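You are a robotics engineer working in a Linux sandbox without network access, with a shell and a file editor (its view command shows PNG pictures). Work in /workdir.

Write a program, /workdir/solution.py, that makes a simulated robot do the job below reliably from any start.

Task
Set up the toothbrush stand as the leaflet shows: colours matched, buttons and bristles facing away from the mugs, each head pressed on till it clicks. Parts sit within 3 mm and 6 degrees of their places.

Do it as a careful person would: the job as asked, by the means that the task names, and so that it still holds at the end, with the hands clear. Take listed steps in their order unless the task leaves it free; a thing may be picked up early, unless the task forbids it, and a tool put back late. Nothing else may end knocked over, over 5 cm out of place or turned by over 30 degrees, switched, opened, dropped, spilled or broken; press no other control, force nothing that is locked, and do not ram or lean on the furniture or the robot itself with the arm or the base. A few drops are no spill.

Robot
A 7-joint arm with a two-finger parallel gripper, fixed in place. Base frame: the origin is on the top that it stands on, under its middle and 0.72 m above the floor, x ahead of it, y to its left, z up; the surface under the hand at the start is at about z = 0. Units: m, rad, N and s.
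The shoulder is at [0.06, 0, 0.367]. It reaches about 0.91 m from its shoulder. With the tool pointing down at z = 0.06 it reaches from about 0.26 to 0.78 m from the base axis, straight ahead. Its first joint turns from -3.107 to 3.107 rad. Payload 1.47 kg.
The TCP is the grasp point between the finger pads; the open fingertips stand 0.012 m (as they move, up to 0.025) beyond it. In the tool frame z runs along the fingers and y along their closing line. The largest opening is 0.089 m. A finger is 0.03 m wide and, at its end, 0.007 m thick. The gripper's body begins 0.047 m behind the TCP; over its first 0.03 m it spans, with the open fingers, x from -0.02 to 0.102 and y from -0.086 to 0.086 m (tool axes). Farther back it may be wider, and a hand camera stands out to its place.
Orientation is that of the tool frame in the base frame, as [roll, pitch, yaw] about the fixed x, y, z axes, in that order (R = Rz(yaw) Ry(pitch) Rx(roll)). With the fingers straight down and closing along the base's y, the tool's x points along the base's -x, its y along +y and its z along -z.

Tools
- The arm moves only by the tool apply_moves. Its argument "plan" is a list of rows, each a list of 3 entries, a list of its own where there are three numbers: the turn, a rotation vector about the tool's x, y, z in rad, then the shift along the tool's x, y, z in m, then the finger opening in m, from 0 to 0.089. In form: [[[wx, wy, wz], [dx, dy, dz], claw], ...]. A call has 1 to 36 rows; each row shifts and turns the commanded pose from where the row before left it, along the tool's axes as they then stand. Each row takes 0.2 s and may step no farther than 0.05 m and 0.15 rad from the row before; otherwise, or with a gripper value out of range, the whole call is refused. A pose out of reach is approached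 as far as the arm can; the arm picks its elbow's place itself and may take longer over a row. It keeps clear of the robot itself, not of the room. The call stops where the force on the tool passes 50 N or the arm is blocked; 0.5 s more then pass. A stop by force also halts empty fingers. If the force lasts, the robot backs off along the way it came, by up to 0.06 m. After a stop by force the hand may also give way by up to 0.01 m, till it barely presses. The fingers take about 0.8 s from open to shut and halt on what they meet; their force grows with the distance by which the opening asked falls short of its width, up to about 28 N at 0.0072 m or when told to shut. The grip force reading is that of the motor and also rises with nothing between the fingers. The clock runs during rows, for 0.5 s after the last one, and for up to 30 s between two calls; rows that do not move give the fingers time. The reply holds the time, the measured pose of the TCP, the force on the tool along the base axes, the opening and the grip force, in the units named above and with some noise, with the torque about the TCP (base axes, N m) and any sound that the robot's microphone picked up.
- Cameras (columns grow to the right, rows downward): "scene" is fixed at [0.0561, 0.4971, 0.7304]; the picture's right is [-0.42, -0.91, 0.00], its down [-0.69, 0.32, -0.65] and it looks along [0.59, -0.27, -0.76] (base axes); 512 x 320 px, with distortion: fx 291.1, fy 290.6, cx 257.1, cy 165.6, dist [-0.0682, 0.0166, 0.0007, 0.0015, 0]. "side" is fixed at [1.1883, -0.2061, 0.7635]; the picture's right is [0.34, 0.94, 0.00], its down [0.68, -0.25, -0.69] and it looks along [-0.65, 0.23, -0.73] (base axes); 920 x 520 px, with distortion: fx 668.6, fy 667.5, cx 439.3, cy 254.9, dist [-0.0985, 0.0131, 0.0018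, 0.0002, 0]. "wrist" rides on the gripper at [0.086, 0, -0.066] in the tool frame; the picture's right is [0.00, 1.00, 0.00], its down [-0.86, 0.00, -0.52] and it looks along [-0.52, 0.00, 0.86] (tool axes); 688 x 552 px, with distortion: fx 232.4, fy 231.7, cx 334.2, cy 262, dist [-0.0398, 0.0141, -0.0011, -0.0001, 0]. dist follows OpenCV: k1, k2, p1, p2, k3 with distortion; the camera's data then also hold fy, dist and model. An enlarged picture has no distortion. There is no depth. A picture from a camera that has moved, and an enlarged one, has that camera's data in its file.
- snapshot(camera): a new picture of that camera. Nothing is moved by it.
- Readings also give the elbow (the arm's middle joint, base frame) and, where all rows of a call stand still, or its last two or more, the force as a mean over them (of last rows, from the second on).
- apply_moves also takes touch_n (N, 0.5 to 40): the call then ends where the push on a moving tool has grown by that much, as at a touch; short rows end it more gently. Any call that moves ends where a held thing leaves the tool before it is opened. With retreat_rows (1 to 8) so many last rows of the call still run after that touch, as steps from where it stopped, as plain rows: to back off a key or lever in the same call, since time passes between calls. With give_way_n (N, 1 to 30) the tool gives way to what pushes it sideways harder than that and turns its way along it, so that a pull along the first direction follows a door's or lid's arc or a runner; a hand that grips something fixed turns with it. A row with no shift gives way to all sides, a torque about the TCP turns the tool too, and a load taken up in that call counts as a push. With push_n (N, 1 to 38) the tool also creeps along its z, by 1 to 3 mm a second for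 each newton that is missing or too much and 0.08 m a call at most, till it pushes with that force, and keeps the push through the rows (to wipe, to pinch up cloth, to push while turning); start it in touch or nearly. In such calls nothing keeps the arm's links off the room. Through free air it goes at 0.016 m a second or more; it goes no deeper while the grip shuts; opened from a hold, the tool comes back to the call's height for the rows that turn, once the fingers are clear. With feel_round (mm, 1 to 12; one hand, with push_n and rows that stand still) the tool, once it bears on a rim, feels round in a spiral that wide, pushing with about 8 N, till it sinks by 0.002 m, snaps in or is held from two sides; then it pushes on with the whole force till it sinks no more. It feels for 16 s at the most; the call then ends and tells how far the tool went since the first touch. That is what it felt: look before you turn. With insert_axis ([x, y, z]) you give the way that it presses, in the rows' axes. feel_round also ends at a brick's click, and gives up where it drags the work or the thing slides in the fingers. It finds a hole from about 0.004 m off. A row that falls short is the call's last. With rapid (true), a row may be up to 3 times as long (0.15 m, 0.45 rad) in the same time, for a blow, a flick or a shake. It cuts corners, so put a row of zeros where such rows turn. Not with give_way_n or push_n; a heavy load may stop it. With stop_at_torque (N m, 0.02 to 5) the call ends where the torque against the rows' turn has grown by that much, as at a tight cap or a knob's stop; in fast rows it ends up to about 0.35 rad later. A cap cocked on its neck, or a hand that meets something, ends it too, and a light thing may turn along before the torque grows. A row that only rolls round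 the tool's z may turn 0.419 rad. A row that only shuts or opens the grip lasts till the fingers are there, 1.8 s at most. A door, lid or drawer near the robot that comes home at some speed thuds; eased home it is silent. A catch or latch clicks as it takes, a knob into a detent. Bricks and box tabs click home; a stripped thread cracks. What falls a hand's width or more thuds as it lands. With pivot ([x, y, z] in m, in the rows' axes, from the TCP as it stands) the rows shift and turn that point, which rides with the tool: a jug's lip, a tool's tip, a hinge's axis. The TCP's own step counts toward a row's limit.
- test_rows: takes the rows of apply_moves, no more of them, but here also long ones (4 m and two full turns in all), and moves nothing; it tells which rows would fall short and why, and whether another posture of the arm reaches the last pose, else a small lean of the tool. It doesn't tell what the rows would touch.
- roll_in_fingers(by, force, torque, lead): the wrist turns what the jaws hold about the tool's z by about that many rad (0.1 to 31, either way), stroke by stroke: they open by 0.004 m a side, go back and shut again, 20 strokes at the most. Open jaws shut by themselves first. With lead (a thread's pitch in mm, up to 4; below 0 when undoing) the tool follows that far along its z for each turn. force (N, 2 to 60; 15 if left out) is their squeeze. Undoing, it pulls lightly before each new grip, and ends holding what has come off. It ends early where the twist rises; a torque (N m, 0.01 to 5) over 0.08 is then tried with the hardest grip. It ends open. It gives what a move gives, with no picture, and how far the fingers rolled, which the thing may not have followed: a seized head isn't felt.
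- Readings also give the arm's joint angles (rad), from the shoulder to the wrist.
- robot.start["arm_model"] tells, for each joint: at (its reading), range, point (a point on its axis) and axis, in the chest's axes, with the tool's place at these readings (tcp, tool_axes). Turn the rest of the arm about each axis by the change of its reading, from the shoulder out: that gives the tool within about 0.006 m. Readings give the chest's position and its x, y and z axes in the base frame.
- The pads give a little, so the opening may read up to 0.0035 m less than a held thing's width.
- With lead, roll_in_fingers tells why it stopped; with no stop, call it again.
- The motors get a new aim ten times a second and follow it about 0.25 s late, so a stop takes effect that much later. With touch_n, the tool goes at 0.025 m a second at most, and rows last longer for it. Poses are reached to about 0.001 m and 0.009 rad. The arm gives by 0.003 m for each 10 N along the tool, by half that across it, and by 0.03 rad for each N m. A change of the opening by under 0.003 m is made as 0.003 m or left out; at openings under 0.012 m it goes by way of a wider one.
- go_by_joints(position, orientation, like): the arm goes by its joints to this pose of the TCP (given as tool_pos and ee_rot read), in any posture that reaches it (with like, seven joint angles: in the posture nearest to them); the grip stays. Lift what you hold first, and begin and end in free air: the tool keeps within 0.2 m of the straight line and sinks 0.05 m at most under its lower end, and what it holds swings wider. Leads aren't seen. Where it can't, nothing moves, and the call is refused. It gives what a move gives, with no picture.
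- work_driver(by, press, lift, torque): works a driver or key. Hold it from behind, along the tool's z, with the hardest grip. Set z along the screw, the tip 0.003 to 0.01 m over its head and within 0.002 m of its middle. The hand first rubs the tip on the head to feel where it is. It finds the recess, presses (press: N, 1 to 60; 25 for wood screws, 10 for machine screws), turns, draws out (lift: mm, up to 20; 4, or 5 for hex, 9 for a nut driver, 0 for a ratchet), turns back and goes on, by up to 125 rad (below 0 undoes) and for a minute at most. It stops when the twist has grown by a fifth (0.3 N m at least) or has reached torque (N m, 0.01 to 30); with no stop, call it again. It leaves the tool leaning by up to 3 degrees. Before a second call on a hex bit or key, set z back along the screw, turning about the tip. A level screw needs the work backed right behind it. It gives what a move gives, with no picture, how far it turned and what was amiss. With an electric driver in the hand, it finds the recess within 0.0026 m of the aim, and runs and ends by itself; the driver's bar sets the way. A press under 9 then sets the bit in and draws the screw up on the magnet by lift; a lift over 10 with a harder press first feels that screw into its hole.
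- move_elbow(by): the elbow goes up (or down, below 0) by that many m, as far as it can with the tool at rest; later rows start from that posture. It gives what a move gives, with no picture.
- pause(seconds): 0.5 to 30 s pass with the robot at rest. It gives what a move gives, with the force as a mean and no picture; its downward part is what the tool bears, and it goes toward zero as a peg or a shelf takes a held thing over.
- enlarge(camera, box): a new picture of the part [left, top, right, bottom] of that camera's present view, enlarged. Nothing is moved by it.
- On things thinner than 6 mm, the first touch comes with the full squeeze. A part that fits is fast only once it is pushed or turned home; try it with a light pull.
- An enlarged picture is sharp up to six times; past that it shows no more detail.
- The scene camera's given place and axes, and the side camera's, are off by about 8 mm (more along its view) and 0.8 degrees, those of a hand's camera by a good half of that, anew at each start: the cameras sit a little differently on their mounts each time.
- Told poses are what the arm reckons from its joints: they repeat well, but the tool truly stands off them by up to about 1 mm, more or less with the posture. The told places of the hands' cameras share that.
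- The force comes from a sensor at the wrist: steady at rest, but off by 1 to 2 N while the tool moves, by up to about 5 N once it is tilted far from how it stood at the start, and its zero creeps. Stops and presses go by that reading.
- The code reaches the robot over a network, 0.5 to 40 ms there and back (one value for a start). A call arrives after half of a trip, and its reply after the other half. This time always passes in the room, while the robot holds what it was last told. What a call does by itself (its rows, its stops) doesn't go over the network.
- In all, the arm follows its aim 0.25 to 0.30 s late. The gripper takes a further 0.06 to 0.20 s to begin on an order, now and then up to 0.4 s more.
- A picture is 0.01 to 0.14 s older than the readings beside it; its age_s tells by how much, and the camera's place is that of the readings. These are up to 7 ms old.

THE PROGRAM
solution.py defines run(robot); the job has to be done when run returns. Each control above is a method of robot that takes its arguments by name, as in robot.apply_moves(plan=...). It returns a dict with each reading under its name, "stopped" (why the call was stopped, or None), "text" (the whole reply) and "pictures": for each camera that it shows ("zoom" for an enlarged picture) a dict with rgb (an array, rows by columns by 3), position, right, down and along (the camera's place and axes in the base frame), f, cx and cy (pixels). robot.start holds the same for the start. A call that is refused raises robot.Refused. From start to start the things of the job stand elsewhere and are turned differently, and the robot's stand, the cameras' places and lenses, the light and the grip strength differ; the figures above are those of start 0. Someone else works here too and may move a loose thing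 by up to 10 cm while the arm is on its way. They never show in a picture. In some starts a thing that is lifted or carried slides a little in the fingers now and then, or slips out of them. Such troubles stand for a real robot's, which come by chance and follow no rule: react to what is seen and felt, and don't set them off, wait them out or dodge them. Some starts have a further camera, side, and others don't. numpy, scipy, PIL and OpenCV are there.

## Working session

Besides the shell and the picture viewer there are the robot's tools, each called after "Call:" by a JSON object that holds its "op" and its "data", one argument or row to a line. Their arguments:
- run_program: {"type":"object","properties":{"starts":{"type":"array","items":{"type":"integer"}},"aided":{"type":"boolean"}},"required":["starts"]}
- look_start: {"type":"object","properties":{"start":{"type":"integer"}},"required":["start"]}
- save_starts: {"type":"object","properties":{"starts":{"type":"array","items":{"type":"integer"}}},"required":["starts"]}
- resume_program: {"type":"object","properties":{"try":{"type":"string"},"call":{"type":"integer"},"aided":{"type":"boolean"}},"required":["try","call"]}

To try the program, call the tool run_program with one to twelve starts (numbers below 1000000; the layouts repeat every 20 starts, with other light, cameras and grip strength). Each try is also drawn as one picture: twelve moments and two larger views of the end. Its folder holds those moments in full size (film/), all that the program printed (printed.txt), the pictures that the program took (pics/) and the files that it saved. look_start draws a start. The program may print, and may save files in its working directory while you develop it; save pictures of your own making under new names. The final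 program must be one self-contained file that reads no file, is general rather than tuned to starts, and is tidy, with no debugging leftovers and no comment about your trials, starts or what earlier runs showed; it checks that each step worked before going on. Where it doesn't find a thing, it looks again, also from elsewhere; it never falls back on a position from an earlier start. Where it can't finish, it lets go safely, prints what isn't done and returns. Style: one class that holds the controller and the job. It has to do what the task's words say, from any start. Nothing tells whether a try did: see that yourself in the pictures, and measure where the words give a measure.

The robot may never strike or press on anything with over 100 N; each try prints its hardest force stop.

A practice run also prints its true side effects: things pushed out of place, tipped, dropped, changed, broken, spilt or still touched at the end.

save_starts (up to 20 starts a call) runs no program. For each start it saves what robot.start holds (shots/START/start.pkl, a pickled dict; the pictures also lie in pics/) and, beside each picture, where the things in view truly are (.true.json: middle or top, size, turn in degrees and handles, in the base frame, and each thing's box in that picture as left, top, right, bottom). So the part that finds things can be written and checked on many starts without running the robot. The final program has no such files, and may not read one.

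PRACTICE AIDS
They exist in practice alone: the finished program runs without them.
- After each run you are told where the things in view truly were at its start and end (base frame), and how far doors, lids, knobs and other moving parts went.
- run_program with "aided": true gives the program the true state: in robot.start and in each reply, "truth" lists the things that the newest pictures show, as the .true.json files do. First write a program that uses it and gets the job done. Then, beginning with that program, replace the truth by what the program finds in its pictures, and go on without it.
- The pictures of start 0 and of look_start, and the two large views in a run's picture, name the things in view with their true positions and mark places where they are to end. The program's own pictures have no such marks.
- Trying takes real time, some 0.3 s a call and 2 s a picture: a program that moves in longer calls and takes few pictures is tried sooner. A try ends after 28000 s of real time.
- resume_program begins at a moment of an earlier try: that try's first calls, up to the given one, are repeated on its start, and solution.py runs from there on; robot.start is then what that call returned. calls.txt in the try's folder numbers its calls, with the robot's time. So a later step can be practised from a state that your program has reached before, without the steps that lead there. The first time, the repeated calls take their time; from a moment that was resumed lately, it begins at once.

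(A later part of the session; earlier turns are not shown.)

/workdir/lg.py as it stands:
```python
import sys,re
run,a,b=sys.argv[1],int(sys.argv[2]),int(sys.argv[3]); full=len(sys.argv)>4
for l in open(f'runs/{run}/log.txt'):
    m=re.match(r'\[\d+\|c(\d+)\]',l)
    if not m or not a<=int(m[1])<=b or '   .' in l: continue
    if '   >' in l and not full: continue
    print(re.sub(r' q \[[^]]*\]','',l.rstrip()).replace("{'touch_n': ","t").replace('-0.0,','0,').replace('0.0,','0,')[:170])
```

```bash
cd /workdir && python3 lg.py 016_start411 310 331 f | cut -c1-170; echo; python3 lg.py 016_start411 495 514 f | cut -c1-170; echo;  python3 lg.py 016_start403 338 358 f | cut -c1-170
```

```text
[541|c310]   > 7  [0.721, -0.0306, 0.0773] F [0, -0.1, 0.0] w 0.0132 27.8
[541|c311] load head 0.85 0.85 (721.8,-32.2,42.0) yaw 120.8 tilt 1.3 change d[1.1, 0.3, 0.4] r[0.6, 1.2, -0.0]
[548|c312]   > 27  [0.4141, 0.1223, 0.258] F [0.2, 0.3, 0.2] w 0.0132 27.9
[548|c313] load head 1.14 1.14 (413.6,120.1,221.4) yaw 134.7 tilt 1.4 change d[-1.1, 0.5, 1.4] r[0.1, 1.2, 0.2]
[551|c314]   > 8  [0.4171, 0.1244, 0.22] F [-0.1, -0.3, 0.4] w 0.0132 27.7
[551|c315] seat yellow handle 1.47 (415.0,121.4,26.4) yaw 135.2 tilt 0.2 change d[1.2, -0.1, 0.4] r[0.2, -0.1, -0.0]
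[551|c316] load head 1.07 1.07 (415.3,121.6,182.0) yaw 135.2 tilt 1.4 change d[-0.6, 0, 1.4] r[0, 1.3, 0.2]
[554|c317]   > 2  [0.4174, 0.1234, 0.218] F [0.1, -0.3, 0.4] w 0.0132 28.0
[555|c318]   > 6 t4} [0.4172, 0.1238, 0.2137] F [-0.1, -0.2, 0.6] w 0.0132 27.7
[555|c318] entry d[-0.2, -0.3, -1.6] r[0.1, 0.3, -0.0]
[557|c319]   > 22 t6} [0.4179, 0.1242, 0.2115] F [0, -0.4, 1.6] w 0.0132 27.5 stopped in row 8: TOUCH
[557|c319] down d[0.5, 0.1, 15.2] r[0.1, 0.3, -0.0]
[557|c320] load head 1.08 1.08 (415.1,121.4,173.3) yaw 135.0 tilt 0.4 change d[0, -0.2, 0.3] r[0.1, 0.2, 0.1]
[560|c321]   > 3 t20} [0.4181, 0.1244, 0.2113] F [-0.5, -0.3, 6.0] w 0.0132 28.0
[560|c321] stroke [-0.7 -0.6  5.8] d[0.5, 0.4, 14.7] r[0.3, -0.1, -0.1]
[561|c322]   > 3 t20} [0.4182, 0.1246, 0.2111] F [-0.6, -0.1, 10.1] w 0.0132 28.2
[561|c322] stroke [-0.8 -0.4  9.9] d[0.6, 0.6, 14.5] r[-0.3, -0.4, 0.4]
[562|c323]   > 3 t20} [0.4187, 0.1242, 0.2112] F [-0.6, 0.1, 14.0] w 0.0132 27.4
[562|c323] stroke [-0.8 -0.2 13.8] d[1.1, 0.2, 14.6] r[0.4, -0.2, -0.0]
[563|c324]   > 3 t20} [0.4188, 0.1243, 0.2109] F [-0.4, 0.1, 19.1] w 0.0132 27.8
[563|c324] stroke [-0.6 -0.2 18.9] d[1.2, 0.3, 14.3] r[-0.1, -0.1, 0.0]
[564|c325]   > 4 t20} [0.4166, 0.1234, 0.2108] F [0.3, 0.1, 11.8] w 0.0132 28.1
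[564|c325] stroke [ 0.1 -0.2 11.6] d[-1.0, -0.6, 14.2] r[-0.1, 0.3, -0.0]
[566|c326]   > 4 t20} [0.4151, 0.1238, 0.2112] F [0.6, -0.1, 4.8] w 0.0132 28.7
[566|c326] stroke [ 0.4 -0.4  4.6] d[-2.5, -0.2, 14.6] r[-0.2, 0.2, 0.0]
[567|c327]   > 3 t20} [0.4174, 0.1233, 0.2115] F [0, 0.1, 0.9] w 0.0132 28.4
[567|c327] stroke [-0.2 -0.2  0.7] d[-0.2, -0.7, 14.9] r[-0.2, 0.4, 0.0]
[568|c328]   > 2 t20} [0.4171, 0.1243, 0.2114] F [0.4, -0.5, 0.7] w 0.0132 28.3
[568|c328] stroke [ 0.2 -0.8  0.5] d[-0.5, 0.3, 14.8] r[0.4, 0, -0.0]
[570|c329]   > 3  [0.417, 0.1243, 0.2114] F [0, -0.6, 0.5] w 0.0335 0.0  heard: thud, thud
[572|c330]   > 10  [0.4174, 0.1241, 0.2964] F [-0.1, -0.4, 0.3] w 0.0335 0.0
[572|c331] placed head [0.21, 0.06, 0.02, 0.35] (413.0,122.9,158.7) yaw -136.6 tilt 2.8 d[-1.8, 1.8, 0.3] r[0.3, 2.9, 88.2]
[572|c331] SETBACK the head did not stay in its place

[854|c495] load head 1.06 1.06 (513.1,19.9,222.3) yaw 135.4 tilt 0.8 change d[0.1, 1.2, 0.6] r[-0.8, 0.4, 0.0]
[858|c496]   > 8  [0.5133, 0.0237, 0.2211] F [-0.5, -0.2, 0.4] w 0.0135 28.1
[858|c497] seat pink handle 1.42 (513.8,21.7,26.5) yaw 135.7 tilt 0.2 change d[0.7, -1.1, 0.5] r[0.1, -0.1, 0.0]
[858|c498] load head 1.03 1.03 (514.3,21.2,183.0) yaw 135.2 tilt 0.4 change d[-0.4, -0.2, -0.1] r[-0.1, 0.2, 0.1]
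[860|c499]   > 3  [0.513, 0.0236, 0.2186] F [-0.2, -0.4, 0.2] w 0.0135 28.0
[862|c500]   > 6 t4} [0.5123, 0.0241, 0.214] F [-0.2, -0.4, -0.2] w 0.0135 27.8
[862|c500] entry d[-0.5, 0.3, -1.6] r[-0.1, -0.3, 0.0]
[864|c501]   > 22 t6} [0.5131, 0.024, 0.2125] F [-0.5, 0, 1.4] w 0.0135 27.8 stopped in row 7: TOUCH
[864|c501] down d[0.3, 0.2, 15.9] r[-0.2, -0.4, -0.1]
[864|c502] load head 1.04 1.04 (513.9,21.6,174.4) yaw 135.0 tilt 0.3 change d[-0.2, -0.2, 0.0] r[0, -0.2, 0.1]
[866|c503]   > 3 t20} [0.5138, 0.0244, 0.2125] F [-0.7, -0.4, 5.3] w 0.0135 27.8
[866|c503] stroke [-0.7  0.3  5.2] d[0.9, 0.8, 15.9] r[-0.4, 0.2, -0.2]
[868|c504]   > 3 t20} [0.5137, 0.0236, 0.2122] F [-0.9, 0.1, 8.2] w 0.0135 27.6
[868|c504] stroke [-0.9  0.8  8.1] d[0.8, 0, 15.6] r[0.2, -0.1, -0.2]
[869|c505]   > 3 t20} [0.5137, 0.0235, 0.2121] F [-1.1, 0.1, 11.2] w 0.0135 28.2
[869|c505] stroke [-1.1  0.8 11.1] d[0.8, -0.1, 15.5] r[0.2, -0.1, 0.4]
[870|c506]   > 3 t20} [0.5136, 0.0236, 0.212] F [-1.2, 0, 14.6] w 0.0135 28.3
[870|c506] stroke [-1.2  0.7 14.5] d[0.7, 0, 15.4] r[0.1, -0.4, -0.2]
[871|c507]   > 3 t20} [0.5146, 0.0236, 0.2114] F [-1.1, 0.2, 18.1] w 0.0132 27.3
[871|c507] stroke [-1.1  0.9 18. ] d[1.7, 0, 14.8] r[-0.1, 0, -0.1]
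[872|c508]   > 4 t20} [0.5113, 0.0234, 0.2115] F [0.4, -0.4, 11.3] w 0.0132 28.1
[872|c508] stroke [ 0.4  0.3 11.2] d[-1.6, -0.2, 14.9] r[-0.1, 0.2, -0.1]
[874|c509]   > 4 t20} [0.5107, 0.0241, 0.2119] F [-0.2, -0.5, 5.8] w 0.0132 28.0
[874|c509] stroke [-0.2  0.2  5.7] d[-2.2, 0.5, 15.3] r[-0.1, 0.2, 0.3]
[875|c510]   > 3 t20} [0.512, 0.023, 0.2119] F [-0.2, -0.4, 2.9] w 0.0132 27.5
[875|c510] stroke [-0.2  0.3  2.8] d[-0.9, -0.6, 15.3] r[0.3, 0.7, -0.1]
[876|c511]   > 2 t20} [0.5129, 0.0234, 0.2117] F [-0.3, -0.3, 3.3] w 0.0132 28.3
[876|c511] stroke [-0.3  0.4  3.2] d[0, -0.2, 15.1] r[-0.2, -0.1, -0.2]
[878|c512]   > 3  [0.5129, 0.0235, 0.2108] F [-0.6, -0.4, 0.3] w 0.0335 0.0  heard: thud
[880|c513]   > 10  [0.5126, 0.0236, 0.2971] F [-0.2, -0.6, 0.1] w 0.0335 0.1
[880|c514] placed head [0.2, 0.09, 0.04, 0.08] (512.1,22.0,159.2) yaw 133.2 tilt 3.1 d[-1.5, 0.6, 0.8] r[-3.1, -0.9, -1.9]
[880|c514] SETBACK the head did not stay in its place

[572|c338]   > 6  [0.3278, -0.3081, 0.2008] F [-0.4, 0.3, 11.7] w 0.014 27.2
[573|c339]   > 4 t20} [0.3261, -0.3068, 0.2013] F [0.7, -0.1, 4.8] w 0.0136 27.6
[573|c339] stroke [ 0.7 -0.2  4.9] d[-1.1, 1.1, -2.7] r[0.2, 0.3, -0.0]
[574|c340]   > 3 t20} [0.3257, -0.3071, 0.2015] F [0.3, -0.2, 2.4] w 0.0136 27.3
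[574|c340] stroke [ 0.3 -0.3  2.5] d[-1.5, 0.8, -2.5] r[0.1, 0.1, -0.0]
[575|c341]   > 2 t20} [0.3272, -0.3076, 0.2013] F [-0.1, 0, 2.4] w 0.0136 28.0
[575|c341] stroke [-0.1 -0.1  2.5] d[0, 0.3, -2.7] r[0.1, 0.2, -0.0]
[577|c342]   > 3  [0.3273, -0.3077, 0.201] F [-0.6, 0, 2.0] w 0.0348 0.1
[579|c343]   > 10  [0.3268, -0.308, 0.288] F [-0.3, -0.1, -0.3] w 0.0348 0.0
[579|c344] placed head [0.49, 0.41, 0.8, 1.0] (326.9,-306.5,171.4) yaw 79.0 tilt 8.8 d[-0.8, -0.1, 13.6] r[7.0, 5.5, -10.6]
[581|c345]   > 3  [0.3287, -0.3103, 0.2934] F [-0.5, -0.1, -0.1] w 0.0308 0.0
[586|c346]   > 23 t5} [0.3282, -0.3105, 0.2055] F [-0.5, 0, 0.1] w 0.0308 0.0
[586|c347] sight head 1.21 (326.8,-306.7,171.4) yaw 79.0 tilt 8.3 d[0, -0.2, -0.0] r[-0.5, -0.2, 0.0]
[587|c348]   > 2  [0.3284, -0.3098, 0.2065] F [-0.5, 0, 0.0] w 0.0308 0.1
[588|c349]   > 3  [0.3285, -0.3101, 0.2066] F [-0.6, 0, 0.7] w 0.014 28.1
[590|c350]   > 3 t20} [0.3286, -0.3099, 0.2056] F [-0.5, 0.1, 3.4] w 0.014 27.8
[590|c350] stroke [-0.5  0.   3.5] d[0.1, 0.2, -1.0] r[-0.1, -0.1, -0.0]
[591|c351]   > 3 t20} [0.329, -0.3109, 0.205] F [-0.2, 0.2, 6.5] w 0.014 27.7
[591|c351] stroke [-0.2  0.1  6.6] d[0.5, -0.8, -1.6] r[-0.2, -0.2, 0.0]
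[592|c352]   > 3 t20} [0.3294, -0.3118, 0.2045] F [-0.5, 0.7, 10.4] w 0.014 27.2
[592|c352] stroke [-0.5  0.6 10.5] d[0.9, -1.7, -2.1] r[0.1, -0.2, 0.1]
[594|c353]   > 6  [0.3293, -0.3096, 0.2041] F [0.1, 0.1, 9.0] w 0.014 28.0
[595|c354]   > 4 t20} [0.3281, -0.3082, 0.2042] F [0.2, -0.1, 3.4] w 0.0136 27.7
[595|c354] stroke [ 0.2 -0.2  3.5] d[-1.0, 1.5, -2.4] r[0.2, -0.4, 0.3]
[596|c355]   > 2 t20} [0.3289, -0.3095, 0.2044] F [-0.2, 0.1, 3.9] w 0.0136 28.1
[596|c355] stroke [-0.2  0.   4. ] d[-0.2, 0.2, -2.2] r[0.1, 0.2, -0.2]
[598|c356]   > 3  [0.3288, -0.3095, 0.2051] F [-0.7, -0.1, -0.2] w 0.0348 0.2
[601|c357]   > 10  [0.3297, -0.3087, 0.2892] F [-0.7, 0, -0.1] w 0.0348 0.2
[601|c358] placed head [0.37, 0.41, 0.55, 0.51] (326.0,-306.0,169.8) yaw 99.3 tilt 10.7 d[-1.7, 0.4, 12.0] r[9.0, 5.9, 9.6]
[601|c358] SETBACK the head did not stay in its place
```

```bash
cd /workdir && grep -E "c(1[0-9]|2[0-9]|1[0-9][0-9]|2[0-9][0-9]|3[0-9][0-9]|4[0-9][0-9])\]   > [0-9]{2}  " runs/016_start403/log.txt | sed -E 's/F \[[^]]*\]//; s/w [0-9.]+ [0-9.]+//; s/stops so far.*//' | cut -c1-120 | tail -62
```

```text
[22|c12]   > 14  [0.4373, -0.4295, 0.26]   q [-0.9, 0.5, 0.1, 1.6, -0.1, 1.2, -0.6] 
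[25|c15]   > 13  [0.3618, -0.3712, 0.2604]   q [-1.1, 0.1, 0.2, 2.1, 0.1, 0.9, -1.7] 
[29|c18]   > 15  [0.4729, -0.2647, 0.2681]   q [-0.8, 0.1, 0.2, 2.1, -0.0, 1.0, -0.2] 
[56|c20]   > 32  [0.1932, -0.6999, 0.1916]   q [-1.3, 0.9, -0.1, 1.0, 0.1, 1.1, -0.1] 
[186|c106]   > 25  [0.4969, -0.2135, 0.2006]   q [-0.0, 0.2, -0.4, 2.2, 0.1, 0.8, -0.5] 
[202|c117]   > 21  [0.2676, -0.2477, 0.1926]   q [-0.4, -0.3, -0.6, 2.8, -0.2, 0.6, -2.3] 
[205|c119]   > 11  [0.2677, -0.2485, 0.1332]   q [-0.2, -0.1, -0.7, 2.8, -0.0, 0.4, -2.5] 
[222|c128]   > 19  [0.3138, -0.1699, 0.2058]   q [-0.5, -0.3, -0.1, 2.7, -0.1, 0.8, -0.5] 
[236|c138]   > 16  [0.3292, -0.3757, 0.211]   q [-0.6, 0.2, -0.3, 2.2, -0.0, 0.9, -0.8] 
[251|c147]   > 10  [0.3306, -0.3763, 0.2237]   q [-0.6, 0.2, -0.3, 2.1, -0.0, 0.9, -0.7] 
[257|c149]   > 20  [0.3137, -0.09, 0.2062]   q [-0.3, -0.4, -0.0, 2.8, -0.1, 0.8, -0.5] 
[271|c159]   > 17  [0.3299, -0.3056, 0.21]   q [-0.5, -0.0, -0.3, 2.4, -0.2, 0.7, -1.3] 
[286|c168]   > 10  [0.3305, -0.3032, 0.2239]   q [-0.5, -0.1, -0.3, 2.4, -0.2, 0.8, -1.2] 
[291|c170]   > 17  [0.2316, -0.0899, 0.2073]   q [-0.4, -0.6, -0.0, 2.9, -0.1, 1.1, -0.2] 
[308|c181]   > 24  [0.3318, -0.4473, 0.2082]   q [-0.7, 0.5, -0.3, 1.7, -0.1, 1.2, -0.6] 
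[322|c190]   > 10  [0.3332, -0.4472, 0.226]   q [-0.7, 0.5, -0.3, 1.7, -0.1, 1.2, -0.6] 
[327|c192]   > 20  [0.2283, -0.1701, 0.2057]   q [-0.6, -0.6, -0.2, 2.9, -0.2, 0.9, -0.3] 
[343|c202]   > 25  [0.3301, -0.5168, 0.2105]   q [-0.9, 0.6, -0.3, 1.6, 0.1, 1.1, -0.8] 
[358|c211]   > 10  [0.329, -0.5157, 0.2232]   q [-0.9, 0.5, -0.2, 1.6, 0.0, 1.1, -0.7] 
[368|c213]   > 19  [0.4881, -0.4057, 0.129]   q [-0.7, 0.7, -0.1, 1.7, 0.1, 0.8, -0.6] 
[382|c224]   > 17  [0.3287, -0.3766, 0.2273]   q [-0.8, 0.1, -0.2, 2.2, 0.0, 0.8, -0.7] 
[403|c235]   > 15  [0.4215, -0.2677, 0.1306]   q [-0.5, 0.3, -0.1, 2.2, -0.0, 0.7, -0.6] 
[418|c245]   > 24  [0.3275, -0.514, 0.2276]   q [-0.9, 0.5, -0.2, 1.6, 0.0, 1.1, -0.8] 
[441|c256]   > 24  [0.5006, -0.2844, 0.1283]   q [-0.8, 0.5, 0.3, 2.0, -0.2, 0.7, -2.0] 
[454|c266]   > 18  [0.3277, -0.3044, 0.2282]   q [-0.9, -0.1, 0.1, 2.4, 0.0, 0.8, -1.1] 
[473|c277]   > 16  [0.3834, -0.4479, 0.1316]   q [-0.8, 0.7, -0.1, 1.7, -0.2, 1.0, -0.7] 
[487|c288]   > 17  [0.3269, -0.4461, 0.2292]   q [-0.8, 0.4, -0.1, 1.8, -0.2, 1.2, -0.8] 
[515|c299]   > 18  [0.4379, -0.6295, 0.1313]   q [-1.0, 1.2, -0.1, 0.8, 0.1, 1.1, -0.3] 
[534|c310]   > 27  [0.3317, -0.3056, 0.2588]   q [-0.7, -0.2, -0.1, 2.4, -0.0, 0.8, -0.3] 
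[556|c327]   > 10  [0.3302, -0.3053, 0.2947]   q [-0.7, -0.2, -0.1, 2.4, -0.0, 0.9, -0.3] 
[579|c343]   > 10  [0.3268, -0.308, 0.288]   q [-0.7, -0.1, -0.2, 2.3, 0.0, 1.0, -0.3] 
[601|c357]   > 10  [0.3297, -0.3087, 0.2892]   q [-0.7, -0.1, -0.2, 2.3, -0.0, 1.0, -0.3] 
[608|c360]   > 23  [0.2328, -0.4477, 0.2595]   q [-0.8, 0.1, -0.4, 2.1, 0.1, 0.9, 1.3] 
[612|c363]   > 17  [0.3869, -0.6043, 0.2873]   q [-0.9, 0.6, -0.2, 1.4, -0.0, 0.9, 0.5] 
[616|c365]   > 16  [0.3043, -0.4048, 0.2599]   q [-0.9, -0.1, -0.2, 2.5, -0.0, 0.3, 0.0] 
[620|c368]   > 14  [0.4355, -0.4265, 0.2604]   q [-0.7, 0.5, -0.1, 1.6, -0.1, 1.2, -0.7] 
[623|c371]   > 13  [0.3599, -0.3681, 0.26]   q [-0.9, 0.1, -0.0, 2.1, 0.1, 0.9, -1.7] 
[627|c374]   > 15  [0.4746, -0.263, 0.2694]   q [-0.6, 0.1, 0.1, 2.0, -0.0, 1.0, -0.2] 
[654|c376]   > 21  [0.4372, -0.5103, 0.1308]   q [-1.0, 0.7, 0.0, 1.6, 0.0, 0.7, -0.4] 
[671|c386]   > 23  [0.3277, -0.3033, 0.2576]   q [-0.9, -0.2, 0.0, 2.5, 0.1, 0.8, -0.6] 
[690|c400]   > 10  [0.3268, -0.3027, 0.2881]   q [-0.8, -0.2, -0.0, 2.4, 0.1, 0.9, -0.6] 
[696|c402]   > 23  [0.331, -0.3083, 0.2813]   q [1.0, -1.2, -1.3, 2.1, -1.1, 1.7, -2.7] 
[705|c405]   > 11  [0.3316, -0.3074, 0.2933]   q [1.0, -1.2, -1.3, 2.1, -1.1, 1.7, -2.7] 
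[708|c406]   > 15  [0.3089, -0.3518, 0.26]   q [1.0, -1.6, -1.2, 2.2, -1.4, 2.0, -3.1] stopped in row 8: the force on th
[711|c408]   > 12  [0.3065, -0.354, 0.3205]   q [1.1, -1.6, -1.0, 2.1, -1.4, 2.2, -3.1] stopped in row 4: the arm was bl
[714|c410]   > 12  [0.3049, -0.3562, 0.3425]   q [1.1, -1.6, -0.9, 2.0, -1.4, 2.3, -3.1] stopped in row 4: the arm was b
[716|c412]   > 13  [0.3035, -0.3577, 0.3454]   q [1.2, -1.7, -0.9, 2.0, -1.4, 2.3, -3.1] stopped in row 4: the arm was b
[719|c414]   > 13  [0.3024, -0.3599, 0.351]   q [1.2, -1.7, -0.9, 2.0, -1.5, 2.3, -3.1] stopped in row 4: the arm was bl
```

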